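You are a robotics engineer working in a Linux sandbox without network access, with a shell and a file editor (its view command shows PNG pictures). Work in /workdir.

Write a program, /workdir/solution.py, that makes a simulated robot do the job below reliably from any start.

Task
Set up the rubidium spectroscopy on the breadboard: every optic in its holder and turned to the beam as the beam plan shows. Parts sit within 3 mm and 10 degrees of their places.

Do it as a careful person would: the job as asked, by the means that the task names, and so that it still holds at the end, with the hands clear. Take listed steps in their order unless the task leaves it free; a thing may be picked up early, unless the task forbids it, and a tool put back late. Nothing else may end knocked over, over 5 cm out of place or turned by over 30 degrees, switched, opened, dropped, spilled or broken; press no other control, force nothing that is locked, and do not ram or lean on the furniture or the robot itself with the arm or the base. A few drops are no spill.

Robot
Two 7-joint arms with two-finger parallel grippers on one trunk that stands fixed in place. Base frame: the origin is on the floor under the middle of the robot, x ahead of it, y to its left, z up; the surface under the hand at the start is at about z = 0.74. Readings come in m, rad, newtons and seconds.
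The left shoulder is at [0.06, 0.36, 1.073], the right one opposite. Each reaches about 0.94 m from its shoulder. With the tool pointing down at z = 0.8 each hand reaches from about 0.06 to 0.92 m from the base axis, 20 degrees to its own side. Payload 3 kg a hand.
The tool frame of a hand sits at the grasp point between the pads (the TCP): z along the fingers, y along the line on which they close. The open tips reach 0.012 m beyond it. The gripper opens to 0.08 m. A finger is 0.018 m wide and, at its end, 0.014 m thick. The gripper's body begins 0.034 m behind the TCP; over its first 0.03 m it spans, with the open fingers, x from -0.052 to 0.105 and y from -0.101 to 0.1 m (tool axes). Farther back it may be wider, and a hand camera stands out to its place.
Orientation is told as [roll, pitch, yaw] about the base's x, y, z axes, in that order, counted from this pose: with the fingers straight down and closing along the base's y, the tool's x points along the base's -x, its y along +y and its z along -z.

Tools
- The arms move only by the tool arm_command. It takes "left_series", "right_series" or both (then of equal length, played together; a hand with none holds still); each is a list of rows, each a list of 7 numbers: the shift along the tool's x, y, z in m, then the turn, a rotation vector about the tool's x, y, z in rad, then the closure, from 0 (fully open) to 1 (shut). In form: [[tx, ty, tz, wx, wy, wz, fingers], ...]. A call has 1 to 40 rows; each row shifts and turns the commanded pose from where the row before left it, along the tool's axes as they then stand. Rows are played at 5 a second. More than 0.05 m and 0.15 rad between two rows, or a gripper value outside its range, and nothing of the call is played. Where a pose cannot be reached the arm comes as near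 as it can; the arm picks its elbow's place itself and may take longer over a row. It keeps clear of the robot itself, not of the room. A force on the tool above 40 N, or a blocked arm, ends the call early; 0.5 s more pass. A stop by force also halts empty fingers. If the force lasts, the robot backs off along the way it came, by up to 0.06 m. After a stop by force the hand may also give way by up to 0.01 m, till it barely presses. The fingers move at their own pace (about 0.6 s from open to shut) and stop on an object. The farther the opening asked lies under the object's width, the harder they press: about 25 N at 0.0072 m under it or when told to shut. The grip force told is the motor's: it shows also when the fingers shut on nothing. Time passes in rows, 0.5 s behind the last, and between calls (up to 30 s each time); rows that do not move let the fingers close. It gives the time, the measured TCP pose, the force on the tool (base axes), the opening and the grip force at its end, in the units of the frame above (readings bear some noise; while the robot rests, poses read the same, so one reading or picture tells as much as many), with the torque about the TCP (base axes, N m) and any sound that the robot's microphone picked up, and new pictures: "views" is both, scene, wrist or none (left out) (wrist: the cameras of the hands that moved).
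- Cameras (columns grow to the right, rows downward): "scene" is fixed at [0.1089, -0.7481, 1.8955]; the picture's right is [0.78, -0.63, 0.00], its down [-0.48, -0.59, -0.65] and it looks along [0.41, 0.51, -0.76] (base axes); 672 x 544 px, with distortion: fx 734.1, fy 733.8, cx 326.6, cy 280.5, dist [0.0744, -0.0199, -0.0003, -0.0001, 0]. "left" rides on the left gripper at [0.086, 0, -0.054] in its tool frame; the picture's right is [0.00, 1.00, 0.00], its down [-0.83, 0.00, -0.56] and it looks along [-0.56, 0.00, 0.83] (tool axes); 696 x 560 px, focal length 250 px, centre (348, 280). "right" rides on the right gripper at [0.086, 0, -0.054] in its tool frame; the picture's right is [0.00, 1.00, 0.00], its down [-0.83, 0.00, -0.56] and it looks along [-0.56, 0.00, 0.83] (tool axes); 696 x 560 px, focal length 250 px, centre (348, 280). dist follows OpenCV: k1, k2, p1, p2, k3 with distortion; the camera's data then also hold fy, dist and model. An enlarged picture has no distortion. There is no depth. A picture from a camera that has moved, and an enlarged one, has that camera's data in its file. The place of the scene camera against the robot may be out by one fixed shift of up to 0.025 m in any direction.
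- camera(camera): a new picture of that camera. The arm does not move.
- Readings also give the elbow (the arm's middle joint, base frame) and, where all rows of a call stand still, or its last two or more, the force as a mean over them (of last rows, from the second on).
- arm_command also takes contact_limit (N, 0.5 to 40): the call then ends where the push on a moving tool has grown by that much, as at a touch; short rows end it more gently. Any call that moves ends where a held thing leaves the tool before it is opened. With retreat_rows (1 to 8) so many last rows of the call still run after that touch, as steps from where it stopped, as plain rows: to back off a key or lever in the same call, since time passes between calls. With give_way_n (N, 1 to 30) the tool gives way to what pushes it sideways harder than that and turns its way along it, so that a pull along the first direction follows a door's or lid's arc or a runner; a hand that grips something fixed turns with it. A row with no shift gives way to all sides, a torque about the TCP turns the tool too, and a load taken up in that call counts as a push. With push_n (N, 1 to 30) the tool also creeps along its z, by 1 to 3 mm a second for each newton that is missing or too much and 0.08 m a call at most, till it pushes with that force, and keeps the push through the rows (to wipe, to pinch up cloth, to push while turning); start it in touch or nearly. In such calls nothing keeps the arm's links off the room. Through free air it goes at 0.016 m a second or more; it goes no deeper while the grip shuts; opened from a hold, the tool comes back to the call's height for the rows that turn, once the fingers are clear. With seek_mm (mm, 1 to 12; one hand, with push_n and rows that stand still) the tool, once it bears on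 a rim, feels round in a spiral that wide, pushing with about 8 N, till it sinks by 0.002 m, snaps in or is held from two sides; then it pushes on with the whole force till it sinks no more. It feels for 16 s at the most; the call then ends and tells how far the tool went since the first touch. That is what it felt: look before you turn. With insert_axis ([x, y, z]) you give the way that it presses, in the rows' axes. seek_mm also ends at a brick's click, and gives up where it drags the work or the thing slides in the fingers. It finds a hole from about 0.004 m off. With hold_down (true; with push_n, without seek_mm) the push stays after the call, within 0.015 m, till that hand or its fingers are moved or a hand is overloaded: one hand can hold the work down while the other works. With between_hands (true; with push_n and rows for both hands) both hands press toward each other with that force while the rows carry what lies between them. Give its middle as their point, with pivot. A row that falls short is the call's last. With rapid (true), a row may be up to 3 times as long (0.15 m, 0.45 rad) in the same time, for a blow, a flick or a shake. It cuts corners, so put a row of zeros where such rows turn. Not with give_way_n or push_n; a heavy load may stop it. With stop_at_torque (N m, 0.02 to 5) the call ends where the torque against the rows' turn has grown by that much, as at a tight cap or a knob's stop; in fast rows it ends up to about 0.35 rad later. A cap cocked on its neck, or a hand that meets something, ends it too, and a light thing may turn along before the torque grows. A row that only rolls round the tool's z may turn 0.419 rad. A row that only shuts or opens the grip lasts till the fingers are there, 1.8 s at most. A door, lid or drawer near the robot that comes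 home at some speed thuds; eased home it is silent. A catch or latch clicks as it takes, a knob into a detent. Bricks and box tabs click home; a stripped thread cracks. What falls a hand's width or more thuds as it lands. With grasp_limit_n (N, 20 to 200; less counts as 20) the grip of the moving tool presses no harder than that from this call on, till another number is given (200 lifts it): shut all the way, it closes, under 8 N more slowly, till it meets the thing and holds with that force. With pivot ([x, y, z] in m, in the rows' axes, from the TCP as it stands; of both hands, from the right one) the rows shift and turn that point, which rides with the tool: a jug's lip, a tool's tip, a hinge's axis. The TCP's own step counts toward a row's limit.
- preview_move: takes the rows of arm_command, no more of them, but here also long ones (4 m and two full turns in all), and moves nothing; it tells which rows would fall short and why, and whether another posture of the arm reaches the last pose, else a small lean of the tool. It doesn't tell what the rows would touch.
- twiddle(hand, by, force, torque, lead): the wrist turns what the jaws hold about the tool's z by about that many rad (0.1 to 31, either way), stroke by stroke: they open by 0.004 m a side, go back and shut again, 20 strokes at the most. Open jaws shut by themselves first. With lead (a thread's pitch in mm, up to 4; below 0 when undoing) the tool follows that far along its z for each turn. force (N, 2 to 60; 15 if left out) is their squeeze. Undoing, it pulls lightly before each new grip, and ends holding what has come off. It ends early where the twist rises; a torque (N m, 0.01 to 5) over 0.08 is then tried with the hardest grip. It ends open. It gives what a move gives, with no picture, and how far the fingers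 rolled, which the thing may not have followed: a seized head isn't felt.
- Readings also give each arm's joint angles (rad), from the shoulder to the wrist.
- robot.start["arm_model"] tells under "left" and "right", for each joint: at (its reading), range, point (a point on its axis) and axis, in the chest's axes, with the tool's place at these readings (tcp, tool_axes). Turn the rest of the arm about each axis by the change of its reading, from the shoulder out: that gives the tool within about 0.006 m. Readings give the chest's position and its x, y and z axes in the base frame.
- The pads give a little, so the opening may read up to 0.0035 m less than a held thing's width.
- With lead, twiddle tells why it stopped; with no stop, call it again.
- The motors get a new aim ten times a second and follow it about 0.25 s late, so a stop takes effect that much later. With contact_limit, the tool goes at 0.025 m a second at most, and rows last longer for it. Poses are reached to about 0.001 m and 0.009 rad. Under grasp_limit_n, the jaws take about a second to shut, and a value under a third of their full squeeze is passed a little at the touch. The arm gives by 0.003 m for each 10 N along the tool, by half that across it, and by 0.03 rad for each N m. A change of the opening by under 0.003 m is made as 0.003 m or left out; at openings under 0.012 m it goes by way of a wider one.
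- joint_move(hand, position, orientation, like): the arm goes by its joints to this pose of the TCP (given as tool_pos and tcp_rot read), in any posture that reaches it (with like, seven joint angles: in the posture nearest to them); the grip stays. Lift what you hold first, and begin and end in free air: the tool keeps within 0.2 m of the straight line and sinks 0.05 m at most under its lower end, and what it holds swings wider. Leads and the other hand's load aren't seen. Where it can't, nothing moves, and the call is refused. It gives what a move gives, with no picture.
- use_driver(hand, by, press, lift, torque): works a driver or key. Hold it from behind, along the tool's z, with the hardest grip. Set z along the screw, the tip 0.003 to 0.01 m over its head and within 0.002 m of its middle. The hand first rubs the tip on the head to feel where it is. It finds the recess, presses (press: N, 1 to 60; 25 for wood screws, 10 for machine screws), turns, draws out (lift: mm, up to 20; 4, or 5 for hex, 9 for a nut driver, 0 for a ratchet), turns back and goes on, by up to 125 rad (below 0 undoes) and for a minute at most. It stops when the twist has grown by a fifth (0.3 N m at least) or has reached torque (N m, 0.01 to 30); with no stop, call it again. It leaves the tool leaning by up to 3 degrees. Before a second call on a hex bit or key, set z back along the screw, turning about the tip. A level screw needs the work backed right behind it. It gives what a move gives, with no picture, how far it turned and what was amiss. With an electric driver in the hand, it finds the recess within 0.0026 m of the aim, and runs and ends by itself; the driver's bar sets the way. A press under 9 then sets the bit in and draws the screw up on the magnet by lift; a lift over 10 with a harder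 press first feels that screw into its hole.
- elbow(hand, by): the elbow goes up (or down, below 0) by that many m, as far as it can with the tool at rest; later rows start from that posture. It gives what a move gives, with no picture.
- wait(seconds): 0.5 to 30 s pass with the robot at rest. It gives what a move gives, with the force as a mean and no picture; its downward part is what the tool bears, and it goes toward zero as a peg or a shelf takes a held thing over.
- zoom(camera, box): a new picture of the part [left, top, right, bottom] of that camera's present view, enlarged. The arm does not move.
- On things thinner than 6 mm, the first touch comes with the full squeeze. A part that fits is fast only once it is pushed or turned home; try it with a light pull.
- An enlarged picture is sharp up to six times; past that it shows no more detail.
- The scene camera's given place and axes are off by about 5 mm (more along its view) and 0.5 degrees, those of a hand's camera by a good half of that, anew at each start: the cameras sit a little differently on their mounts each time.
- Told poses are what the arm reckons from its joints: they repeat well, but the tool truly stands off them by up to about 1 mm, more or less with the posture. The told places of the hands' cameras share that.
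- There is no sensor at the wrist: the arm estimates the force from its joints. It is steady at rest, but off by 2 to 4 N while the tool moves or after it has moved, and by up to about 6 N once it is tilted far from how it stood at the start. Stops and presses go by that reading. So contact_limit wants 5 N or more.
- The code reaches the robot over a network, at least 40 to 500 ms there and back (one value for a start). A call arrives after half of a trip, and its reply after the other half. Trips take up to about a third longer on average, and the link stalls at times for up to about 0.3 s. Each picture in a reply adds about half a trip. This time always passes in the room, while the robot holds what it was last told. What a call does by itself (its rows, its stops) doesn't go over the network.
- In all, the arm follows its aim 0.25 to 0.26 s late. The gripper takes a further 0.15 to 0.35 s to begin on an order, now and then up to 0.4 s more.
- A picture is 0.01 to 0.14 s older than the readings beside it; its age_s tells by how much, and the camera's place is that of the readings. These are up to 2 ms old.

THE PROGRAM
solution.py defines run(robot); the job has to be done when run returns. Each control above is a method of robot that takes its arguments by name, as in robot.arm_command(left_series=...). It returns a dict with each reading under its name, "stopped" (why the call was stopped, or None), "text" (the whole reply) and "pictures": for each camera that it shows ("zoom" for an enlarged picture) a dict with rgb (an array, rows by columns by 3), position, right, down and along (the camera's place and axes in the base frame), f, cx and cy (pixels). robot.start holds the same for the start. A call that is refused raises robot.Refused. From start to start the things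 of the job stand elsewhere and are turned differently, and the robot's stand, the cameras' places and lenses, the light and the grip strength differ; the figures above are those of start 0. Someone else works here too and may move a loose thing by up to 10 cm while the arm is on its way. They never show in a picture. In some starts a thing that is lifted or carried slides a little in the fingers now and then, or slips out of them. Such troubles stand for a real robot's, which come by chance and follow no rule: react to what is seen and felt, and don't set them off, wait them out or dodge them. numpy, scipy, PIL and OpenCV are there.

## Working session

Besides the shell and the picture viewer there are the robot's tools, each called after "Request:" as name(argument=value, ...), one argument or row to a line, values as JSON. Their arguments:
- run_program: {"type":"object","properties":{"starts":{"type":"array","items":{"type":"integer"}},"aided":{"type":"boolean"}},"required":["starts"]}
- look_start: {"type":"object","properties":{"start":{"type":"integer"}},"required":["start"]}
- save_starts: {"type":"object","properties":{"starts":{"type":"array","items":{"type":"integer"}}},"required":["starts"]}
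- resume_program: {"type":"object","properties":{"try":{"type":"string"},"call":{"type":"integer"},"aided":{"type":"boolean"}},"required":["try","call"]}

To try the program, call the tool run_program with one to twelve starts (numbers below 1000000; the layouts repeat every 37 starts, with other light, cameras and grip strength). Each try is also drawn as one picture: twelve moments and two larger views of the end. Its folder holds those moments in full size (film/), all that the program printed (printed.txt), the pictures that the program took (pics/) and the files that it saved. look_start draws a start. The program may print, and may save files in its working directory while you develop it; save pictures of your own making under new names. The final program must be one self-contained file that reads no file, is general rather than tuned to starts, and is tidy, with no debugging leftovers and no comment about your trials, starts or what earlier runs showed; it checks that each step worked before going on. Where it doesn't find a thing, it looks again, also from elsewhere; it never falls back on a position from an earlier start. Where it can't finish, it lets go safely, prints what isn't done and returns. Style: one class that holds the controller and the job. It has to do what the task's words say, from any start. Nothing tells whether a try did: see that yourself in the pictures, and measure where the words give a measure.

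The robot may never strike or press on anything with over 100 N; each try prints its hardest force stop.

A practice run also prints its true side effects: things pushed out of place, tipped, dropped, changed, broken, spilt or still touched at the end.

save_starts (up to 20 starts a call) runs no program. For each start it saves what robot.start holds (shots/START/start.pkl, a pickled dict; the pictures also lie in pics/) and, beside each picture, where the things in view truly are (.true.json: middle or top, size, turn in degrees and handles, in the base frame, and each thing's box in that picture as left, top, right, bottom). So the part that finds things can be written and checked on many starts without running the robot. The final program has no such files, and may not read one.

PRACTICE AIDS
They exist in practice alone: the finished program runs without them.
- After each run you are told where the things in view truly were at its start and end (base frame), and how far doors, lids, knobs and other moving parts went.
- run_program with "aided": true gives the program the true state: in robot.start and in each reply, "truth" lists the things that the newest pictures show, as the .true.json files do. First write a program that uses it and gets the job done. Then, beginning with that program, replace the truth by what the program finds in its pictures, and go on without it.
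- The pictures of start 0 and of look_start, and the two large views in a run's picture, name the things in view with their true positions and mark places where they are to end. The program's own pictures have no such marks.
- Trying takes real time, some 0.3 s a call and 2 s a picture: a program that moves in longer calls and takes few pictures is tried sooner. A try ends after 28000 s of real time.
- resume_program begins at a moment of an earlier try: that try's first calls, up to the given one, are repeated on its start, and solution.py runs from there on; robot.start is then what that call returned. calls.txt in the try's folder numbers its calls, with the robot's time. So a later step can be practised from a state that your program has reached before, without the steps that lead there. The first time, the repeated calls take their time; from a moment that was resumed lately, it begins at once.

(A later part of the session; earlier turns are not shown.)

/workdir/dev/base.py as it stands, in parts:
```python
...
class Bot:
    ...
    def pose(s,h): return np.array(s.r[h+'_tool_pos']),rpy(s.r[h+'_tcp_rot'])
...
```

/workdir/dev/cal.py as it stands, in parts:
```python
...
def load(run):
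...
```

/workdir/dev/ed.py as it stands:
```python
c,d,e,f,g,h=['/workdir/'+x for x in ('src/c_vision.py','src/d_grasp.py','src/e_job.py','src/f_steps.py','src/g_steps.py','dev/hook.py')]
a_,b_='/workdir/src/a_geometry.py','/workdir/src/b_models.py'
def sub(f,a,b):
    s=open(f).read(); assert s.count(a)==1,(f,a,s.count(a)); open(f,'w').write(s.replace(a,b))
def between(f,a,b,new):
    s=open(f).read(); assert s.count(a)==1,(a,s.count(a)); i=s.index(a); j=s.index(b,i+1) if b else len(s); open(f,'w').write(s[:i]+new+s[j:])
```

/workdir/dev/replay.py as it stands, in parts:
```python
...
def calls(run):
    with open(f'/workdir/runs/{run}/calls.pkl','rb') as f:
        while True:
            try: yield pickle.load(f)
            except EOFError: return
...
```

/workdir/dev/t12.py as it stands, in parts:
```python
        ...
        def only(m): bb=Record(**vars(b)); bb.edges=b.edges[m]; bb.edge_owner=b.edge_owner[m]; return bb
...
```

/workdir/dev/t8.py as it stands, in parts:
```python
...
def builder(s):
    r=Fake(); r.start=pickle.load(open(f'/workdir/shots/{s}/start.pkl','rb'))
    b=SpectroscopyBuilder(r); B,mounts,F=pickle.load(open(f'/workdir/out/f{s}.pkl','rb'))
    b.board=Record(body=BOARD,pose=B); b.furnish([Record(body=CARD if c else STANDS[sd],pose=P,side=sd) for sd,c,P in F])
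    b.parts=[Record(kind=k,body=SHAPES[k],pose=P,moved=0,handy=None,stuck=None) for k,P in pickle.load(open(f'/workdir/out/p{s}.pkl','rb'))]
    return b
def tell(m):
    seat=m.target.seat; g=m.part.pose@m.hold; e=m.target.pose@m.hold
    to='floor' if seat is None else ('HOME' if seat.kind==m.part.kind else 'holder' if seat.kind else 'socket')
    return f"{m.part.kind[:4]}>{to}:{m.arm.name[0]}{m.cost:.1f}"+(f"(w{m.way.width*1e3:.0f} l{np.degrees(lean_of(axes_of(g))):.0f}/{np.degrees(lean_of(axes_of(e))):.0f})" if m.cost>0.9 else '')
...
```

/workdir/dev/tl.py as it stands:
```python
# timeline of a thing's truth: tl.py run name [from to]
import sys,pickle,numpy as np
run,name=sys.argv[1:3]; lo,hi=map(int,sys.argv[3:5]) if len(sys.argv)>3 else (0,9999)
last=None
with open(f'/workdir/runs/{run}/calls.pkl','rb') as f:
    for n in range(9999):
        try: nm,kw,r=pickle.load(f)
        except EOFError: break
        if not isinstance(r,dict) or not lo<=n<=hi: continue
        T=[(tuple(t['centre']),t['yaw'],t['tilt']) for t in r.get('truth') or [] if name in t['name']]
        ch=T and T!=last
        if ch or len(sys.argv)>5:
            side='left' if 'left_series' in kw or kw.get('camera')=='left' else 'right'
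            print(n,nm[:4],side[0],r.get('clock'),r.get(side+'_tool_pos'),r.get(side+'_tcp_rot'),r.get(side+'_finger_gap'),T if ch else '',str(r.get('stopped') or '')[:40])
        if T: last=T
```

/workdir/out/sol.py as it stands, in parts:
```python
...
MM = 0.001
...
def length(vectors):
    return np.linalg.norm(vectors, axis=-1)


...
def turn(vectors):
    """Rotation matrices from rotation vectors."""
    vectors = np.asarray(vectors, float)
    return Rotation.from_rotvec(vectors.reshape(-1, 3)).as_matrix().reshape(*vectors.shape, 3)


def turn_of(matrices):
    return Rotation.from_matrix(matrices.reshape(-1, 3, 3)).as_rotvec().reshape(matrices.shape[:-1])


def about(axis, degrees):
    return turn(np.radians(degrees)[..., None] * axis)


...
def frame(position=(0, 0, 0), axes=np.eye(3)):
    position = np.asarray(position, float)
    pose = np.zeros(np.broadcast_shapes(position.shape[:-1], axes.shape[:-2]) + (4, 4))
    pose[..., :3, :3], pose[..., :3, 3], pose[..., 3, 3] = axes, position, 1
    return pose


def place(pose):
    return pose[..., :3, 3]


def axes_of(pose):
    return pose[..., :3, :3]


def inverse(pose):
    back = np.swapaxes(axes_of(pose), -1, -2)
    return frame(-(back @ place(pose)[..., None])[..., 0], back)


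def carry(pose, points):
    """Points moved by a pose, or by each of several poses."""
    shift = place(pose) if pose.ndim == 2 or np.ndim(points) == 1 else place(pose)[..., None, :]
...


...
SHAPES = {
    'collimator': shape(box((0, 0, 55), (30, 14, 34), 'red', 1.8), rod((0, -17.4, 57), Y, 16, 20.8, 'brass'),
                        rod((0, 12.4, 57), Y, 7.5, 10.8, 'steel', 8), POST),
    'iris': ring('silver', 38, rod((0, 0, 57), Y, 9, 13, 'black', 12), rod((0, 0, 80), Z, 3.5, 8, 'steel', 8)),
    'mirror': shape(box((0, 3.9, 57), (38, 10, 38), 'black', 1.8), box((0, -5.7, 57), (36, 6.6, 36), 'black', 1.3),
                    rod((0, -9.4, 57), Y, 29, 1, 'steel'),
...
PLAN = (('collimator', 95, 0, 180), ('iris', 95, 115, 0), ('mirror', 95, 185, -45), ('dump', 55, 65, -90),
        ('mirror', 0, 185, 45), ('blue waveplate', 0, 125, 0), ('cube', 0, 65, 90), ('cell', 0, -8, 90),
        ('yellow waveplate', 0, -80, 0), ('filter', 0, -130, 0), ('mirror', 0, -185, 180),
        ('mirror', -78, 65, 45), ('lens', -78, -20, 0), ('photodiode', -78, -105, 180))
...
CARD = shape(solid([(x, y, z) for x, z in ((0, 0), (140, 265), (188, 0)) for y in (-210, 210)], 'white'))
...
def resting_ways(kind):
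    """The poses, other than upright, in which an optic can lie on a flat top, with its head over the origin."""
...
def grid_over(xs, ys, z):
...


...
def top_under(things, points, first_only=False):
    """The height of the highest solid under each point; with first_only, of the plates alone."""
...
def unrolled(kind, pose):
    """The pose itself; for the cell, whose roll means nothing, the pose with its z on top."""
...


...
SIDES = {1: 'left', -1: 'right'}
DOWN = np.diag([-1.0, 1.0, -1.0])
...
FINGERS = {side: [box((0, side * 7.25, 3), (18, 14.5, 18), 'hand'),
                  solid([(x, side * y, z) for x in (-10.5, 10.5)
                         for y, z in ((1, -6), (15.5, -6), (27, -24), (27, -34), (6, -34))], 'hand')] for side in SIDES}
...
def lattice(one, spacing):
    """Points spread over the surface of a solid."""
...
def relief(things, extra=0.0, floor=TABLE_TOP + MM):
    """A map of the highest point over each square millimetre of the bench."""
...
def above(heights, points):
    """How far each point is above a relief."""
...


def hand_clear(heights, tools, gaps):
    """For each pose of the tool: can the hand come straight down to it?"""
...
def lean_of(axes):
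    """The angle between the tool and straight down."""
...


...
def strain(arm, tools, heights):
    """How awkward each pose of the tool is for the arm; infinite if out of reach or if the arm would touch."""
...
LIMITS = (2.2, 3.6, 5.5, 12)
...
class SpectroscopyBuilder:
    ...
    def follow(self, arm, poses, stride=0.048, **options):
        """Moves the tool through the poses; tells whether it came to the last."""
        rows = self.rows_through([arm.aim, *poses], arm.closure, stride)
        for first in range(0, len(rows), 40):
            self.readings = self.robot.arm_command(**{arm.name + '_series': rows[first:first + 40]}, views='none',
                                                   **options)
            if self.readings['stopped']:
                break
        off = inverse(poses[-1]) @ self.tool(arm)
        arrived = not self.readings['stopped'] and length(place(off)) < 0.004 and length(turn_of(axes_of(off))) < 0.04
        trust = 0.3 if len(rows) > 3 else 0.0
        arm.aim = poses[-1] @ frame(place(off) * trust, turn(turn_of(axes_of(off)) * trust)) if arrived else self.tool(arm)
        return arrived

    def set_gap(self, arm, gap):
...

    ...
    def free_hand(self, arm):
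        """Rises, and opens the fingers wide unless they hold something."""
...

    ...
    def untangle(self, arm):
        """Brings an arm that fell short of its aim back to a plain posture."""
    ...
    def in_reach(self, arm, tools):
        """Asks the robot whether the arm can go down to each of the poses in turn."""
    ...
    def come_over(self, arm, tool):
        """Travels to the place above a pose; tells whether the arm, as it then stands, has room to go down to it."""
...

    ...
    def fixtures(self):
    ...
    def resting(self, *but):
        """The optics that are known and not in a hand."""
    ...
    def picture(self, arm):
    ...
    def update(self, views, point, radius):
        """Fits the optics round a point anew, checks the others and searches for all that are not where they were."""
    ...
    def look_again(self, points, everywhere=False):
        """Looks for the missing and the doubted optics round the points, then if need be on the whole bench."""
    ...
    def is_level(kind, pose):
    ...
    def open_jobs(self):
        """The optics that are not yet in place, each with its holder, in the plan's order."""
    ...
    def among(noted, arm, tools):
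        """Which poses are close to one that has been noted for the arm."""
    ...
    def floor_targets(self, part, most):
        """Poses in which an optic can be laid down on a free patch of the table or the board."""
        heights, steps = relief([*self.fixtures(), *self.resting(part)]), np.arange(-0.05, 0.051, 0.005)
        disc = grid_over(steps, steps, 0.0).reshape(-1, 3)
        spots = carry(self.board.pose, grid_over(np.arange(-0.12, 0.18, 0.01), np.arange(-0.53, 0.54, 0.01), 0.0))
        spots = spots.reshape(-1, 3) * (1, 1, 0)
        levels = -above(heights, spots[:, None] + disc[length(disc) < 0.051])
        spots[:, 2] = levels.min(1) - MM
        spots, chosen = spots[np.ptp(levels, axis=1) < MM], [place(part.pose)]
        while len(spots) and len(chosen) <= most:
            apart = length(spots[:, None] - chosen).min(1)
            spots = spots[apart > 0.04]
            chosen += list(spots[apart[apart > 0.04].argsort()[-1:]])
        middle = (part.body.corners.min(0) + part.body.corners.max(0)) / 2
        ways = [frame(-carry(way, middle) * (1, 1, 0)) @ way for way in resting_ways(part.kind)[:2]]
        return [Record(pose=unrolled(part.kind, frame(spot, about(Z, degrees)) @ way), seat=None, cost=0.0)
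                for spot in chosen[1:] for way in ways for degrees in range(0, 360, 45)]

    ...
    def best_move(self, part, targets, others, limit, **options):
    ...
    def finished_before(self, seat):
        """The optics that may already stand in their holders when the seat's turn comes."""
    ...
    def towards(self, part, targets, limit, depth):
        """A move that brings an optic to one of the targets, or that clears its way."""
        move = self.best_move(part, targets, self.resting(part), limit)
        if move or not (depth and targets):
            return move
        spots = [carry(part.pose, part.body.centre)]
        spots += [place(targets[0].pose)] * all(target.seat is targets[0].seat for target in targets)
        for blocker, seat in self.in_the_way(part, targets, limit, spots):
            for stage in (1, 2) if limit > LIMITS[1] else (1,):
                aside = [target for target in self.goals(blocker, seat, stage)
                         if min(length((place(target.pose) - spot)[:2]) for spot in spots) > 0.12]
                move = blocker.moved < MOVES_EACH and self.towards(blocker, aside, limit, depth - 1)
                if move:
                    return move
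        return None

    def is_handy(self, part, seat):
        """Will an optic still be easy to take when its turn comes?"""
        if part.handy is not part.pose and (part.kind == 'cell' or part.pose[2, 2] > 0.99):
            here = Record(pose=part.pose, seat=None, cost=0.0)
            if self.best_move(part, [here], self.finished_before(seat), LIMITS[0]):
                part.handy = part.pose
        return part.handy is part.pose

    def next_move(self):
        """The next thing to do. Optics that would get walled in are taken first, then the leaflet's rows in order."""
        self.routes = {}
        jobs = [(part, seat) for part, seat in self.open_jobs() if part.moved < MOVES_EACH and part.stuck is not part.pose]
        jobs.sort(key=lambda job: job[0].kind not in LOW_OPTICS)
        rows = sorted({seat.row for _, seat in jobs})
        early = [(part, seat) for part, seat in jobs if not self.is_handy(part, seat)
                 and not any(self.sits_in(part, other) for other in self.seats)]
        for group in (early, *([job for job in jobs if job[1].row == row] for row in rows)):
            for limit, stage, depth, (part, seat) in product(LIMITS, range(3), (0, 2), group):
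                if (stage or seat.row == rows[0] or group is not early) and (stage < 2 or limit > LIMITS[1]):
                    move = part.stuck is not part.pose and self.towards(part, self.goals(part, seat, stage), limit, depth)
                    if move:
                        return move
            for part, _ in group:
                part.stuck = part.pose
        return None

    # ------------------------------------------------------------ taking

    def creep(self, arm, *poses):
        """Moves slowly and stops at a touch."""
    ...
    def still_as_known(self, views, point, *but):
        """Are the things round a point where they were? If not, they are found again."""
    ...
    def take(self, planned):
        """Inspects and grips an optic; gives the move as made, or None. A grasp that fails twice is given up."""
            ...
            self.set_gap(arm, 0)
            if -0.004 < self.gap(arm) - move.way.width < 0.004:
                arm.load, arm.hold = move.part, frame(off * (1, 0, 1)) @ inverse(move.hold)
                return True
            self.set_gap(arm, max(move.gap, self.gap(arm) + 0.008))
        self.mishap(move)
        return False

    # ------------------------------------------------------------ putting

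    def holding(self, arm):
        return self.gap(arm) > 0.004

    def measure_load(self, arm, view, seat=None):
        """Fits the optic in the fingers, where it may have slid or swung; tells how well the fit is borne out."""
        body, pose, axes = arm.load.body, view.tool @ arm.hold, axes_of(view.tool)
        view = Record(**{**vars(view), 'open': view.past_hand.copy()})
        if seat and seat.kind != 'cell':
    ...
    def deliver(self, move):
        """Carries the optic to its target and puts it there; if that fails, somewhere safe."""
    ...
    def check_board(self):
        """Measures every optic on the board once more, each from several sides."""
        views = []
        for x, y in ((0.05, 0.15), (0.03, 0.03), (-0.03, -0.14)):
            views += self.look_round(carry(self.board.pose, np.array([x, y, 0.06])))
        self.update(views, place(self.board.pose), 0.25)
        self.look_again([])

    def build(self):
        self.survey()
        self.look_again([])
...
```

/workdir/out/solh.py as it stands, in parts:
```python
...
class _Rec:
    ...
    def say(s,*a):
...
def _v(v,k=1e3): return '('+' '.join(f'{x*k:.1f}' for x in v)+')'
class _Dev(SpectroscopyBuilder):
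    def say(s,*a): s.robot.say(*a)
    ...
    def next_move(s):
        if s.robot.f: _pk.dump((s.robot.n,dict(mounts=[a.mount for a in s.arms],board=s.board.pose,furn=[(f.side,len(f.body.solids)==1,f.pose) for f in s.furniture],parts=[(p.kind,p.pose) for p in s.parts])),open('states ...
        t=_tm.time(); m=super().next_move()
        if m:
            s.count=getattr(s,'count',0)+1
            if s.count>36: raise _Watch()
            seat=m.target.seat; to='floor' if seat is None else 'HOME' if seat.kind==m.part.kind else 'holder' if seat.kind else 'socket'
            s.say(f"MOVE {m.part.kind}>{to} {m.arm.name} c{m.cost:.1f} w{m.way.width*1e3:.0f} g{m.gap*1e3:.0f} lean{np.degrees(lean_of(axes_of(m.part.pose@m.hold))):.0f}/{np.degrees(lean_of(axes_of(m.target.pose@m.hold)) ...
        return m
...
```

View /workdir/out/a.png

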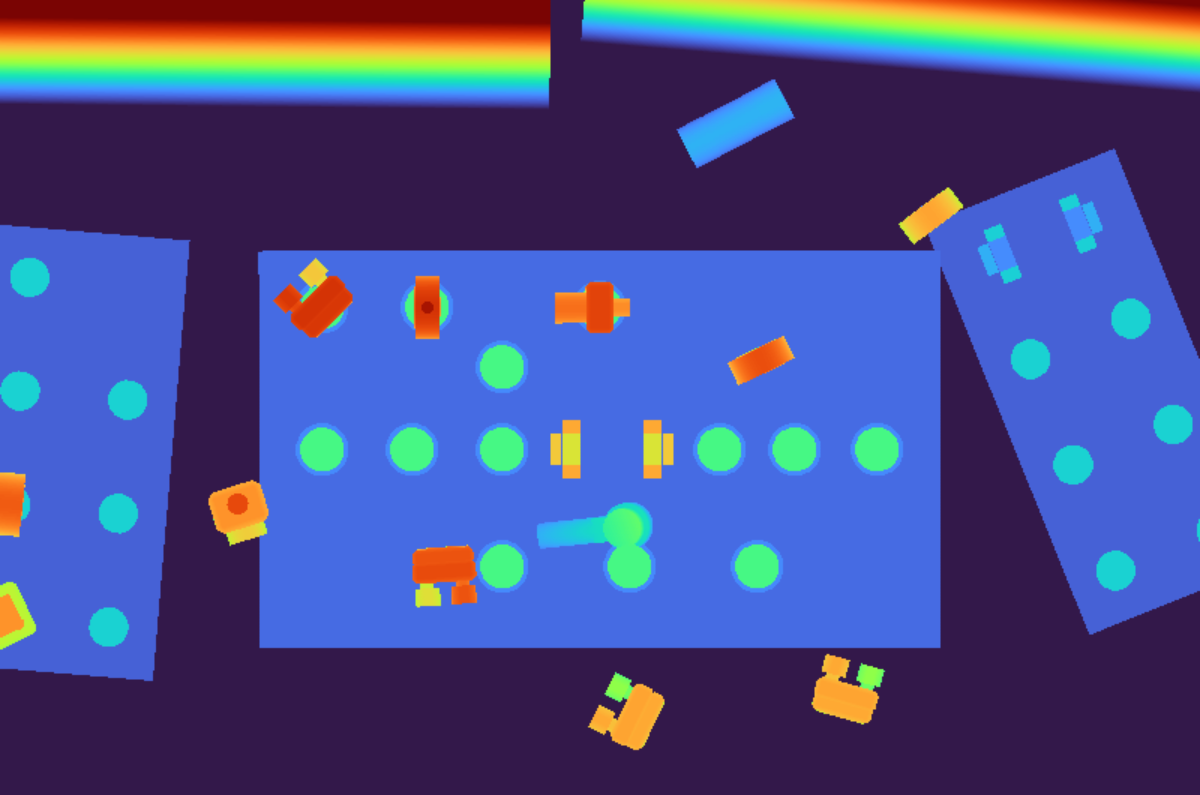

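```bash
cd /workdir && python dev/tl.py 014_start8 cell 0 175 | cut -c1-200; python - <<'E'
import pickle
s=pickle.load(open('/workdir/shots/8/start.pkl','rb'))
print(s['arm_model']['right']['range'], s['arm_model']['right']['at'])
E
for r in 013_start1 013_start2 013_start4 013_start6 014_start0 014_start3 014_start7; do echo $r; python dev/tl.py $r cell 0 40 | cut -c1-200 | head -3; done
```

```text
0 star r 0.0 [0.5207, -0.201, 1.1147] [0.0, 0.0, 0.0] 0.0799 [((0.838, -0.075, 0.76), 12.0, 18)] 
119 arm_ r 291.7 [0.7808, -0.0369, 0.8212] [0.0, -0.241, 1.574] 0.0447 [((0.883, -0.097, 0.753), 43.0, 97)] 
120 arm_ r 293.9 [0.7799, -0.0371, 0.8778] [0.002, -0.241, 1.573] 0.0447 [((0.903, -0.131, 0.753), 117.0, 113)] 
[[-2.86234, 2.86234], [-1.72788, 1.72788], [-2.86234, 2.86234], [0.10472, 3.03687], [-2.86234, 2.86234], [-0.57596, 3.12414], [-3.64774, 2.07694]] [0.18274, -0.21363, 0.13963, 2.19301, 0.03316, 1.16047, 0.30561]
013_start1
0 star r 0.0 [0.4855, -0.2955, 1.1171] [0.0, 0.0, 0.0] 0.0801 [((0.674, -0.133, 0.765), -39.0, 0)] 
013_start2
0 star r 0.0 [0.4646, -0.3819, 1.0675] [0.002, 0.0, 0.0] 0.08 [((0.412, -0.481, 0.752), 122.0, 0)] 
013_start4
0 star r 0.0 [0.5726, -0.1995, 1.0547] [0.0, 0.0, 0.002] 0.08 [((0.522, -0.099, 0.752), -48.0, 0)] 
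013_start6
0 star r 0.0 [0.6787, -0.1446, 1.0749] [0.0, 0.0, 0.0] 0.08 [((0.552, 0.022, 0.765), -70.0, 0)] 
014_start0
0 star r 0.0 [0.5093, -0.2957, 1.118] [0.0, 0.0, 0.0] 0.0801 [((0.618, -0.202, 0.765), -168.0, 0)] 
40 arm_ r 90.6 [0.5935, -0.2078, 0.8836] [0.0, -0.249, 0.217] 0.024 [((0.618, -0.202, 0.877), -168.0, 0)] 
014_start3
0 star r 0.0 [0.5153, -0.2514, 1.0573] [0.0, 0.0, 0.002] 0.0799 [((0.653, -0.298, 0.765), 100.0, 15)] 
014_start7
0 star r 0.0 [0.6493, -0.1142, 1.0558] [0.0, 0.0, 0.0] 0.0799 [((0.681, -0.102, 0.765), 176.0, 0)] 
```

```bash
cd /workdir && grep -h -B1 UNTANGLE runs/01[34]_*/log.txt | cut -c1-150 | head -60; cat > dev/call.py <<'E'
import sys,pickle,numpy as np
run=sys.argv[1]; want=list(map(int,sys.argv[2:]))
with open(f'/workdir/runs/{run}/calls.pkl','rb') as f:
    for n in range(max(want)+1):
        nm,kw,r=pickle.load(f)
        if n in want:
            side='left' if 'left_series' in kw or kw.get('camera')=='left' or kw.get('hand')=='left' else 'right'
            print(n,nm,{k:(len(v) if 'series' in k else v) for k,v in kw.items()})
            if isinstance(r,dict):
                print('   ',r.get(side+'_tool_pos'),r.get(side+'_tcp_rot'),r.get(side+'_joint angles'),r.get(side+'_finger_gap'),r.get('stopped'))
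                print('   ',[l[:400] for l in r['text'].split('\n') if not l.startswith(('left_','right_','chest','clock','truth'))][:3])
            else: print(r)
E
python dev/call.py 014_start8 397 398 399 400
```

```text
[91 213s 365r] MOVE photodiode>socket left c2.2 w32 g47 lean30/60 from(616.2 344.2 756.0) t9
[92 226s 375r]   UNTANGLE left (708.9 452.5 903.8)
--
[283 544s 804r] MOVE dump>HOME right c0.1 w23 g38 lean15/15 from(758.9 -167.3 752.9) t1
[284 549s 807r]   UNTANGLE left (329.4 581.3 1095.5)
--
[77 156s 274r] MOVE mirror>socket right c1.0 w38 g53 lean15/15 from(590.9 85.7 752.9) t3
[79 166s 280r]   UNTANGLE right (575.3 167.2 899.9)
--
[124 242s 392r] MOVE iris>HOME left c0.0 w38 g52 lean0/0 from(603.3 186.9 753.0) t0
[125 248s 396r]   UNTANGLE right (326.4 -577.7 1100.7)
--
[396 900s 1181r] MOVE lens>HOME right c0.2 w38 g52 lean15/15 from(841.6 -259.6 740.5) t0
[398 910s 1188r]   UNTANGLE right (792.0 -220.8 902.0)
397 arm_command {'left_series': 15, 'views': 'none'}
    [0.3315, 0.5804, 1.0997] [-0.002, -0.003, 0.0] [-0.688, -0.649, 0.002, 2.606, 0.007, 1.183, -0.688] 0.0797 None
    ["left joints allow a turn about the tool's z of: [4.014, -3.665]"]
398 arm_command {'right_series': 19, 'views': 'none'}
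    [0.792, -0.2208, 0.902] [-0.007, 0.005, 2.436] [-0.522, 1.288, 1.297, 1.241, -1.215, 1.407, -1.785] 0.0797 None
    ["right joints allow a turn about the tool's z of: [4.014, -1.745]"]
399 arm_command {'right_series': 4, 'views': 'none'}
    [0.743, -0.2188, 1.05] [-0.002, 0.002, 2.436] [-0.653, 1.093, 1.485, 1.372, -1.087, 1.585, -1.735] 0.0797 None
    ["right joints allow a turn about the tool's z of: [4.014, -1.92]"]
400 joint_move {'hand': 'right', 'position': [0.33, -0.58, 1.1], 'orientation': [0.0, 0.0, 0.0], 'like': [0.18274, -0.21363, 0.13963, 2.19301, 0.03316, 1.16047, 0.30561]}
    [0.3301, -0.5796, 1.0998] [0.0, -0.003, -0.004] [-0.042, -0.773, -0.546, 2.592, -0.389, 1.265, -0.325] 0.0797 None
    []
```

```bash
cd /workdir/dev && cat off.py par.sh build.sh replay.py | head -90; cat > t21.py <<'E'
# stress: one part lying at a random place, fixtures only. t21.py seed...
from t8 import *
KINDS=[k for k,*_ in PLAN]
def lying(b,rng,kind=None):
    kind=kind or KINDS[rng.integers(14)]; body=SHAPES[kind]; ways=resting_ways(kind)
    plates=[t for t in b.fixtures() if t.body is not CARD]
    while True:
        onboard=rng.random()<0.65
        xy=carry(b.board.pose,np.array([rng.uniform(-.12,.12),rng.uniform(-.21,.21),0]) if onboard else np.array([rng.uniform(-.19,.22),rng.uniform(-.45,.45),0]))
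        xy[2]=top_under(plates,xy[None],True)[0]
        way=ways[min(rng.geometric(0.5)-1,len(ways)-1)]
        P=unrolled(kind,frame(xy,about(Z,rng.uniform(0,360)))@way)
        pts=carry(P,body.skin[:,:3]); tops=top_under([t for t in b.fixtures() if t.body is not CARD],pts)
        cards=relief([t for t in b.furniture if t.body is CARD],-0.009,0.0)
        if (pts[:,2]-tops).min()>-0.0005 and above(cards,pts).min()>0 and np.ptp(top_under(plates,pts,True))<0.001:
            return Record(kind=kind,body=body,pose=P,moved=0,handy=None,stuck=None)
def case(seed):
    rng=np.random.default_rng(seed); b=builder(seed%12); b.parts=[]; b.parts=[lying(b,rng)]; return b
if __name__=='__main__':
  for seed in map(int,sys.argv[1:]):
    b=case(seed); p=b.parts[0]; t0=time.time(); o=[]; at=(place(inverse(b.board.pose)@p.pose@frame(p.body.head))*1e3).round()
    for k in range(7):
        m=b.next_move()
        if not m: break
        o.append(tell(m) if hasattr(m,'way') else 'DRAG%.0f'%(1e3*length(place(m.target.pose)-place(p.pose)))); m.part.pose=unrolled(m.part.kind,m.target.pose); m.part.moved+=1
    print(seed,'STUCK' if b.open_jobs() else 'ok',p.kind,at,'bx%.2f'%b.board.pose[0,3],' '.join(o),f't{time.time()-t0:.0f}',flush=True)
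E
cd .. ; (cd dev; timeout 550 python t21.py $(seq 0 2 119) > ../out/s21a.txt 2>&1 & timeout 550 python t21.py $(seq 1 2 119) > ../out/s21b.txt 2>&1; wait); cat out/s21?.txt | sort -n | cut -c1-160
```

```text
import sys,pickle,time,os; sys.path[:0]=['/workdir/out','/workdir/dev']
os.system('/workdir/dev/build.sh')
from sol import *
from sheet import sheet
from models import NAMES
R0=np.diag([-1.,1,-1])
def hand_solids(g=80):
    return [box((0,0,-50),(48,208,32),'steel')]+[solid([(x,s*y,z) for x in(-10.5,10.5) for y,z in((g/2,12),(g/2+15,12),(g/2,-34),(g/2+27,-24),(g/2+27,-34))],'steel') for s in(-1,1)]
def survey(s):
    V=[]; L=pickle.load(open(f'/workdir/runs/007_start{s}/log.pkl','rb')); hs=hand_solids()
    for d in L:
        for h,p in d['pictures'].items():
            p['rgb']=cv2.imdecode(p['rgb'],1); st=d['state']
            tool=frame(st[h+'_tool_pos'],Rotation.from_euler('xyz',st[h+'_tcp_rot']).as_matrix()@R0)
            v=develop(p,np.eye(4),[(tool,hs)]); v.side=1 if h=='left' else -1; v.rgb=p['rgb']; V.append(v)
    T={}
    for d in L:
        for t in d.get('truth') or []: T[(t['name'],tuple(np.round(t['centre'],2)))]=t
    return V,list(T.values())
def dr(v,b,P,im,k,col=(0,255,0),off=(0,0)):
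    pts,ac,rim=outline(b,carry(inverse(P),place(v.pose)),1500); px,d=project(v,carry(P,pts))
    for p in px[d>0.02]: cv2.circle(im,tuple(np.round(((p-off+.5)*k-.5)*16).astype(int)),10,col,-1,cv2.LINE_AA,4)
def scene(s):
    V,T=survey(s); B,mounts,F=pickle.load(open(f'/workdir/out/f{s}.pkl','rb'))
    for v in V: v.pose=v.told@mounts[v.side]
    fx=[Record(body=TABLE,pose=B),Record(body=BOARD,pose=B)]+[Record(body=CARD if c else STANDS[sd],pose=P,side=sd) for sd,c,P in F]
    return V,T,fx
#!/bin/bash
# par.sh script : runs starts 0..11 on two cores
export OMP_NUM_THREADS=1 OPENBLAS_NUM_THREADS=1
python $1 0 1 2 3 4 5 > out/a.txt 2>&1 &
sleep 3; python $1 6 7 8 9 10 11 > out/b.txt 2>&1; wait; cat out/a.txt out/b.txt
#!/bin/bash
cd /workdir; cat src/*.py > out/sol.py
"""replay(run, until): runs the current program against a recorded try; stops at call `until` (or at the first mismatch)."""
import sys,pickle,os,time; sys.path[:0]=['/workdir/out','/workdir/dev']
os.system('cd /workdir; dev/build.sh; cat out/sol.py dev/hook.py > out/solh.py')
import solh
from solh import *
from solh import _Dev as Dev,_Rec as Rec,_v as vv_
from sheet import sheet
def calls(run):
    with open(f'/workdir/runs/{run}/calls.pkl','rb') as f:
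        while True:
            try: yield pickle.load(f)
            except EOFError: return
def decode(r):
    if isinstance(r,dict): r={**r,'pictures':{k:{**p,'rgb':cv2.imdecode(p['rgb'],1)} for k,p in r['pictures'].items()}}
    return r
class Done(BaseException): pass
class Tape:
    class Refused(Exception): pass
    def __init__(s,run,until): s.it=calls(run); s.start=decode(next(s.it)[2]); s.n=0; s.until=until
    def __getattr__(s,name):
        def call(**kw):
            if s.n>=s.until: raise Done('until')
            s.n+=1; nm,k,r=next(s.it)
            if nm!=name: raise Done(f'mismatch at {s.n}: {name} vs {nm}')
            if isinstance(r,str): raise s.Refused(r)
            return decode(r)
        return call
def recorded(run):
    import importlib.util as u
    sp=u.spec_from_file_location('rec',f'/workdir/runs/{run}/solution.py'); m=u.module_from_spec(sp); sp.loader.exec_module(m); return m
def replay(run,until,cls=None):
    b=(cls or Dev)(Rec(Tape(run,until),False))
    try: b.run()
    except Done as e: print('DONE',e)
    return b
def dr(v,b,P,im,k=1,col=(0,255,0),off=(0,0)):
    pts,ac,rim=outline(b,carry(inverse(P),place(v.pose)),1500); px,d=project(v,carry(P,pts))
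    for p in px[d>0.02]: cv2.circle(im,tuple(np.round(((p-off+.5)*k-.5)*16).astype(int)),10,col,-1,cv2.LINE_AA,4)
def rgb_of(v): return np.clip(np.exp(v.log)-14,0,255).astype(np.uint8).copy()
0 STUCK mirror [55. 18. 21.] bx0.64  t29
1 ok cube [-41. 121.  17.] bx0.59 cube>floor:r3.7(w34 l1/1) cube>HOME:r2.8(w34 l46/60) t22
2 ok mirror [ 90. -98.  14.] bx0.58 mirr>HOME:r1.4(w38 l30/60) t0
3 ok mirror [ -68. -167.   21.] bx0.68 mirr>HOME:r1.5(w38 l31/45) t0
4 ok mirror [ 42. -10.  14.] bx0.68 mirr>floor:l1.9(w38 l15/15) mirr>HOME:l1.1(w38 l30/60) t21
5 ok filter [-109. -190.   18.] bx0.73 filt>floor:r5.2(w10 l30/60) filt>socket:r2.4(w10 l30/60) filt>HOME:r0.1 t26
6 ok cube [-55. 162.  17.] bx0.59 cube>socket:r3.9(w34 l46/60) cube>HOME:l0.2 t4
7 ok photodiode [-34. 431.   3.] bx0.64 phot>HOME:l2.8(w24 l30/60) t2
8 ok mirror [ 53. 154.  14.] bx0.69 mirr>socket:l3.0(w38 l30/60) mirr>HOME:l0.1 t3
9 ok blue waveplate [-119.  139.   19.] bx0.58 blue>floor:r4.7(w38 l60/30) blue>socket:r1.8(w38 l30/60) blue>HOME:r0.0 t44
10 ok mirror [  79. -147.   19.] bx0.63 mirr>socket:r3.4(w18 l31/60) mirr>HOME:r0.1 t2
11 ok iris [-100.  166.    7.] bx0.69 iris>HOME:l1.8(w38 l30/60) t0
12 ok yellow waveplate [ 103. -101.    6.] bx0.64 yell>HOME:r2.1(w38 l30/64) t0
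13 ok lens [-119.  172.   19.] bx0.59 lens>floor:l7.2(w13 l46/45) lens>HOME:r2.0(w38 l30/60) t61
14 ok mirror [ 36. -71.  19.] bx0.58 mirr>HOME:l4.8(w18 l31/60) t2
15 ok photodiode [  2. 421.   3.] bx0.68 phot>socket:l2.8(w24 l30/60) phot>HOME:r0.0 t4
16 ok cell [-97. -64.  12.] bx0.68 cell>floor:l1.2(w25 l0/0) cell>HOME:l0.0 t5
17 STUCK mirror [-71. -60.  19.] bx0.73  t27
18 ok lens [ 18. -10.   6.] bx0.59 lens>floor:l5.3(w13 l15/15) lens>HOME:l1.8(w38 l30/60) t66
19 ok yellow waveplate [  31. -170.   19.] bx0.64 yell>floor:r7.1(w13 l46/45) yell>socket:r1.8(w38 l30/60) yell>HOME:r0.0 t59
20 ok lens [ -48. -179.    6.] bx0.69 lens>HOME:r1.9(w38 l30/60) t0
21 ok mirror [  50. -173.   19.] bx0.58 mirr>HOME:l3.8(w18 l31/60) t2
22 ok mirror [ 153. -404.    6.] bx0.63 mirr>floor:r5.0(w38 l7/7) mirr>HOME:l3.4(w18 l31/60) t21
23 ok collimator [ -89. -162.   15.] bx0.69 coll>socket:r3.3(w14 l30/60) coll>HOME:l0.4 t4
24 ok blue waveplate [18.  3. 19.] bx0.64 blue>floor:r4.9(w13 l13/13) blue>HOME:r1.9(w12 l32/45) t52
25 ok cell [ 133. -341.   -1.] bx0.59 cell>floor:r2.1(w69 l0/0) cell>HOME:r0.0 t5
26 ok lens [-104.   89.   19.] bx0.58 lens>floor:l7.1(w13 l46/45) lens>HOME:l2.1(w38 l45/47) t57
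27 ok collimator [-178. -140.    2.] bx0.68 coll>floor:r5.5(w34 l27/15) coll>socket:r3.0(w46 l30/60) coll>HOME:r0.2 t43
28 STUCK filter [200.  29.   5.] bx0.68  t28
29 ok photodiode [  56. -190.   16.] bx0.73 phot>HOME:r2.8(w24 l30/60) t1
30 ok iris [ 97. -46.   7.] bx0.59 iris>floor:l2.6(w38 l0/0) iris>HOME:l1.8(w38 l30/60) t51
31 STUCK cell [32. 40. 12.] bx0.64  t13
32 ok lens [ -83. -193.    6.] bx0.69 lens>HOME:r1.9(w38 l30/60) t0
33 ok lens [-182.   24.   -7.] bx0.58 lens>HOME:l2.0(w38 l45/45) t0
34 ok collimator [-90. 136.  15.] bx0.63 coll>HOME:l3.2(w14 l45/45) t3
35 ok iris [-107.   94.   19.] bx0.69 iris>HOME:l2.9(w12 l17/60) t3
36 ok blue waveplate [-115.  -17.   19.] bx0.64 blue>holder:l2.1(w38 l17/60) blue>HOME:l0.0 t3
37 ok mirror [-162.  183.    1.] bx0.59 mirr>floor:r2.9(w38 l0/0) mirr>HOME:r1.1(w38 l30/60) t23
38 ok dump [  33. -128.   13.] bx0.58 dump>HOME:l3.4(w28 l23/60) t3
39 ok photodiode [-65. 185.  16.] bx0.68 phot>HOME:l2.8(w24 l30/60) t1
40 ok cell [-47. -70.  12.] bx0.68 cell>floor:l2.0(w69 l0/0) cell>HOME:l0.0 t4
41 ok filter [ 25. -68.  18.] bx0.73 filt>floor:r5.0(w36 l0/0) filt>HOME:r2.4(w10 l30/60) t23
42 ok iris [-105.  138.   19.] bx0.59 iris>HOME:l2.1(w12 l32/45) t0
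43 ok cell [-115.  142.   12.] bx0.64 cell>HOME:l0.0 t0
44 ok filter [-154.   42.   -7.] bx0.69 filt>floor:l2.6(w36 l2/2) filt>HOME:r2.0(w36 l32/60) t24
45 ok lens [ 63. 131.  19.] bx0.58 lens>HOME:l2.4(w38 l23/61) t3
46 ok cell [-187. -287.   -1.] bx0.63 cell>HOME:r0.2 t1
47 ok iris [   1. -357.   25.] bx0.69 iris>floor:r6.7(w13 l45/58) iris>HOME:l2.0(w12 l17/60) t44
48 ok iris [ 55. 442.  14.] bx0.64 iris>floor:l7.7(w13 l60/30) iris>socket:l1.8(w38 l30/60) iris>HOME:l0.0 t52
49 ok collimator [-86. 122.  15.] bx0.59 coll>socket:r2.8(w46 l30/60) coll>HOME:r0.0 t3
50 ok mirror [ 35. 426.   1.] bx0.58 mirr>HOME:l1.7(w38 l30/60) t0
51 ok blue waveplate [110. -70.   6.] bx0.68 blue>floor:r2.7(w38 l15/15) blue>socket:r1.8(w38 l30/60) blue>HOME:l0.0 t50
52 ok photodiode [-32.  37.  16.] bx0.68 phot>floor:l5.0(w41 l0/0) phot>socket:l2.8(w24 l45/45) phot>HOME:l0.0 t30
53 ok mirror [ 94. 448.   6.] bx0.73 mirr>floor:l4.2(w38 l38/45) mirr>HOME:l1.4(w38 l30/60) t25
54 ok mirror [-101.   33.   14.] bx0.59 mirr>floor:r2.9(w38 l0/0) mirr>HOME:r2.2(w38 l45/45) t23
55 ok photodiode [-100. -243.   -1.] bx0.64 phot>HOME:r2.1(w32 l30/60) t0
56 ok blue waveplate [-34.  37.   6.] bx0.69 blue>floor:l4.0(w38 l0/0) blue>HOME:l1.8(w38 l30/60) t35
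57 ok collimator [ 82. -67.  15.] bx0.58 coll>socket:r4.1(w14 l30/60) coll>HOME:r0.0 t9
58 ok cell [108. -33.  12.] bx0.63 cell>HOME:r0.1 t0
59 STUCK mirror [-182. -185.    6.] bx0.69  t23
60 STUCK mirror [203. -25.   6.] bx0.64  t18
61 ok blue waveplate [ 199. -277.    6.] bx0.59 blue>holder:r2.1(w38 l17/60) blue>HOME:l0.0 t2
63 ok cube [-160.  166.    4.] bx0.68 cube>holder:l5.0(w34 l46/60) cube>HOME:r0.2 t4
65 ok mirror [-178. -287.    6.] bx0.73 mirr>socket:r3.8(w18 l31/60) mirr>HOME:r0.1 t3
67 ok mirror [ -71. -170.   19.] bx0.64 mirr>HOME:l3.4(w18 l31/60) t1
```

```bash
cd /workdir/dev && cat > e1.py <<'E'
from ed import *
sub(e,"""        arrived = not self.readings['stopped'] and length(place(off)) < 0.004 and length(turn_of(axes_of(off))) < 0.04
        trust = 0.3 if len(rows) > 3 else 0.0
        arm.aim = poses[-1] @ frame(place(off) * trust, turn(turn_of(axes_of(off)) * trust)) if arrived else self.tool(arm)
        return arrived
""","""        shift, twist = place(off), turn_of(axes_of(off))
        drift = 0.015 * length(place(poses[-1]) - place(arm.aim))
        if self.readings['stopped'] or length(shift) > 0.004 + drift or length(twist) > 0.04:
            arm.aim = self.tool(arm)
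            return False
        trust = 0.3 if len(rows) > 3 else 0.0
        arm.aim = poses[-1] @ frame(shift * (0.7 if drift > MM and length(shift) > 0.002 else trust), turn(twist * trust))
        return True
""")
sub(f,"""        ways = [frame(-carry(way, middle) * (1, 1, 0)) @ way for way in resting_ways(part.kind)[:2]]
""","""        ways = resting_ways(part.kind)
        ways = [frame(-carry(way, middle) * (1, 1, 0)) @ way
                for way in ways[np.unique([0, min(1, len(ways) - 1), (ways[:, 2, :3] @ part.pose[2, :3]).argmax()])]]
""")
sub(f,"""    def is_handy(self, part, seat):
        \"\"\"Will an optic still be easy to take when its turn comes?\"\"\"
        if part.handy is not part.pose and (part.kind == 'cell' or part.pose[2, 2] > 0.99):
            here = Record(pose=part.pose, seat=None, cost=0.0)
            if self.best_move(part, [here], self.finished_before(seat), LIMITS[0]):
                part.handy = part.pose
        return part.handy is part.pose
""","""    def can_grip(self, part, pose, others, limit):
        return bool(self.best_move(part, [Record(pose=pose, seat=None, cost=0.0)], others, limit, pose=pose))

    def is_handy(self, part, seat):
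        \"\"\"Will an optic stay put, and still be easy to take when its turn comes?\"\"\"
        if part.handy is not part.pose and self.is_level(part.kind, part.pose) \\
                and self.can_grip(part, part.pose, self.finished_before(seat), LIMITS[0]):
            part.handy = part.pose
        return part.handy is part.pose

    def free_slides(self, part):
        \"\"\"The level shifts by which an optic can slide without meeting anything, those into the open first.\"\"\"
        things, centre = [*self.fixtures(), *self.resting(part)], carry(part.pose, part.body.centre)
        heights, skin = relief(things, -0.003), carry(part.pose, part.body.skin[:, :3]) + Z * 2 * MM
        shifts = (about(Z, np.arange(0, 360, 15)) @ X)[:, None] * np.arange(0, 0.11, 0.005)[:, None]
        met = (above(heights, skin + shifts[..., None, :]) < 0).sum(2)
        shifts = shifts[:, 4::3][np.logical_and.accumulate(met <= met[0, 0] + 2, 1)[:, 4::3]]
        steps = np.arange(-0.08, 0.081, 0.005)
        around = grid_over(steps, steps, 0.0).reshape(-1, 3)
        rises = np.clip(skin[:, 2].min() - centre[2] + above(heights, centre + shifts[:, None] + around), -0.06, 0.06)
        crowding = np.abs(rises) @ np.exp(-(length(around) / 0.05) ** 2) / 3
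        away = length(centre + shifts - place(self.board.pose) + 0.1 * X)
        return shifts[np.argsort(crowding + 2 * away + 3 * length(shifts))]

    def drag_for(self, part):
        \"\"\"A way to draw an optic that can't be gripped into the open, with the fingertips pressed on its top.\"\"\"
        heights, own = relief([*self.fixtures(), *self.resting(part)], MM), relief([part], -0.002, 0.0)
        yaw, lean = np.array(list(product(np.arange(0, 360, 15), (0, -15, 15, -30, 30, -45, 45)))).T
        axes = about(Z, yaw) @ DOWN @ about(Y, lean)
        tips = np.c_[-0.009 * np.sign(axes[:, 2, 0].round(3)), 0 * yaw, 0 * yaw + 0.012]
        tools = frame(carry(part.pose, part.body.head), axes) @ frame(-tips)
        fingertips = np.concatenate([lattice(FINGERS[side][0], 0.003) for side in SIDES])
        tools[:, 2, 3] -= above(own, carry(tools, fingertips)).min(1)
        tools = tools[hand_clear(heights, tools, np.zeros(len(tools))) & hand_clear(own, frame(Z * MM) @ tools, np.zeros(len(tools)))]
        costs = [np.where(self.among(self.refused, arm, tools), np.inf, strain(arm, tools, heights) + lean_of(axes_of(tools)))
                 for arm in self.arms]
        options = [(self.arms[k // len(tools)], tools[k % len(tools)]) for k in np.argsort(np.ravel(costs)) if np.ravel(costs)[k] < np.inf]
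        drags = []
        for shift in self.free_slides(part):
            for arm, tool in options:
                path = frame(np.linspace(0, 1, 12)[:, None] * shift) @ tool
                if hand_clear(heights, path, np.zeros(12)).all() and strain(arm, path[-1:], heights) < np.inf:
                    drags.append(Record(part=part, arm=arm, tool=tool, shift=shift, way=None))
                    if self.can_grip(part, frame(shift) @ part.pose, self.resting(part), LIMITS[1]):
                        return drags[-1]
                    break
            if len(drags) > 15:
                break
        return next(iter(drags), None)
""")
sub(f,"""            for part, _ in group:
                part.stuck = part.pose
""","""            for part, _ in group:
                move = part.stuck is not part.pose and self.drag_for(part)
                if move:
                    return move
                part.stuck = part.pose
""")
sub(g,"""    # ------------------------------------------------------------ putting
""","""    def drag(self, move):
        \"\"\"Presses the fingertips lightly on an optic and draws it along.\"\"\"
        arm, centre = move.arm, carry(move.part.pose, move.part.body.centre)
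        self.free_hand(arm)
        if not (self.in_reach(arm, [move.tool]) and self.come_over(arm, move.tool)):
            self.refused.append((arm.side, move.tool))
            self.untangle(arm)
        elif self.still_as_known([self.picture(arm)], centre):
            self.set_gap(arm, 0)
            if not self.creep(arm, frame(-Z * 0.008) @ move.tool) and arm.aim[2, 3] - move.tool[2, 3] < 0.005:
                pressed = frame(-Z * 0.002) @ arm.aim
                self.follow(arm, [pressed, frame(move.shift) @ pressed], contact_limit=16)
            self.free_hand(arm)
            self.vouched = []
            self.look_again([centre + move.shift / 2])

    # ------------------------------------------------------------ putting
""")
sub(g,"""            if move:
                checked = False
                move = self.take(move)
                if move:
                    move.part.moved += 1
                    self.deliver(move)
            elif checked:
                break
            else:
                self.check_board()
                checked = True
""","""            if move is None and checked:
                break
            checked = move is None
            if move is None:
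                self.check_board()
            elif move.way is None:
                move.part.moved += 1
                self.drag(move)
            elif move := self.take(move):
                move.part.moved += 1
                self.deliver(move)
""")
sub(g,"""        self.update(views, place(self.board.pose), 0.25)
        self.look_again([])
""","""        self.update(views, place(self.board.pose), 0.25)
        self.look_again([])
        for part in self.parts:
            part.stuck = None
""")
sub(h,"""            seat=m.target.seat; to=""","""            if m.way is None: s.say(f"DRAG {m.part.kind} {m.arm.name} lean{np.degrees(lean_of(axes_of(m.tool))):.0f} at{_v(place(m.tool))} by{_v(m.shift)} t{_tm.time()-t:.0f}"); return m
            seat=m.target.seat; to=""")
E
python e1.py; python --version
python - <<'E'
import re
s=open('t21.py').read()
s=s.replace("""o.append(tell(m) if hasattr(m,'way') else 'DRAG%.0f'%(1e3*length(place(m.target.pose)-place(p.pose)))); m.part.pose=unrolled(m.part.kind,m.target.pose); m.part.moved+=1""","""o.append(tell(m) if m.way else 'DRAG%s l%.0f'%((1e3*m.shift[:2]).round(),57.3*lean_of(axes_of(m.tool)))); m.part.pose=unrolled(m.part.kind,m.target.pose) if m.way else frame(m.shift)@m.part.pose; m.part.moved+=1""")
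open('t21.py','w').write(s)
E
export OMP_NUM_THREADS=1 OPENBLAS_NUM_THREADS=1; (python t21.py 0 17 28 > ../out/a.txt 2>&1 & sleep 2; python t21.py 31 59 60 > ../out/b.txt 2>&1; wait); cat ../out/a.txt ../out/b.txt
```

```text
Python 3.13.15
0 ok mirror [55. 18. 21.] bx0.64 DRAG[25. 25.] l0 mirr>HOME:l2.9(w38 l31/45) t61
17 ok mirror [-71. -60.  19.] bx0.73 mirr>floor:r6.4(w38 l23/23) mirr>socket:r3.4(w18 l31/60) mirr>HOME:r0.1 t32
28 ok filter [200.  29.   5.] bx0.68 DRAG[-20.   0.] l30 filt>floor:l6.7(w13 l45/45) filt>HOME:l2.4(w10 l30/60) t66
31 ok cell [32. 40. 12.] bx0.64 DRAG[19. -5.] l0 cell>HOME:l3.0(w69 l15/0) t23
59 STUCK mirror [-182. -185.    6.] bx0.69 DRAG[-14.  14.] l0 DRAG[-5. 19.] l0 DRAG[ 0. 20.] l0 DRAG[ 0. 20.] l0 DRAG[ 0. 20.] l0 DRAG[ 0. 20.] l0 DRAG[ 5. 19.] l0 t212
60 ok mirror [203. -25.   6.] bx0.64 DRAG[-25.  43.] l30 mirr>socket:r3.7(w18 l31/60) mirr>HOME:l0.2 t24
```

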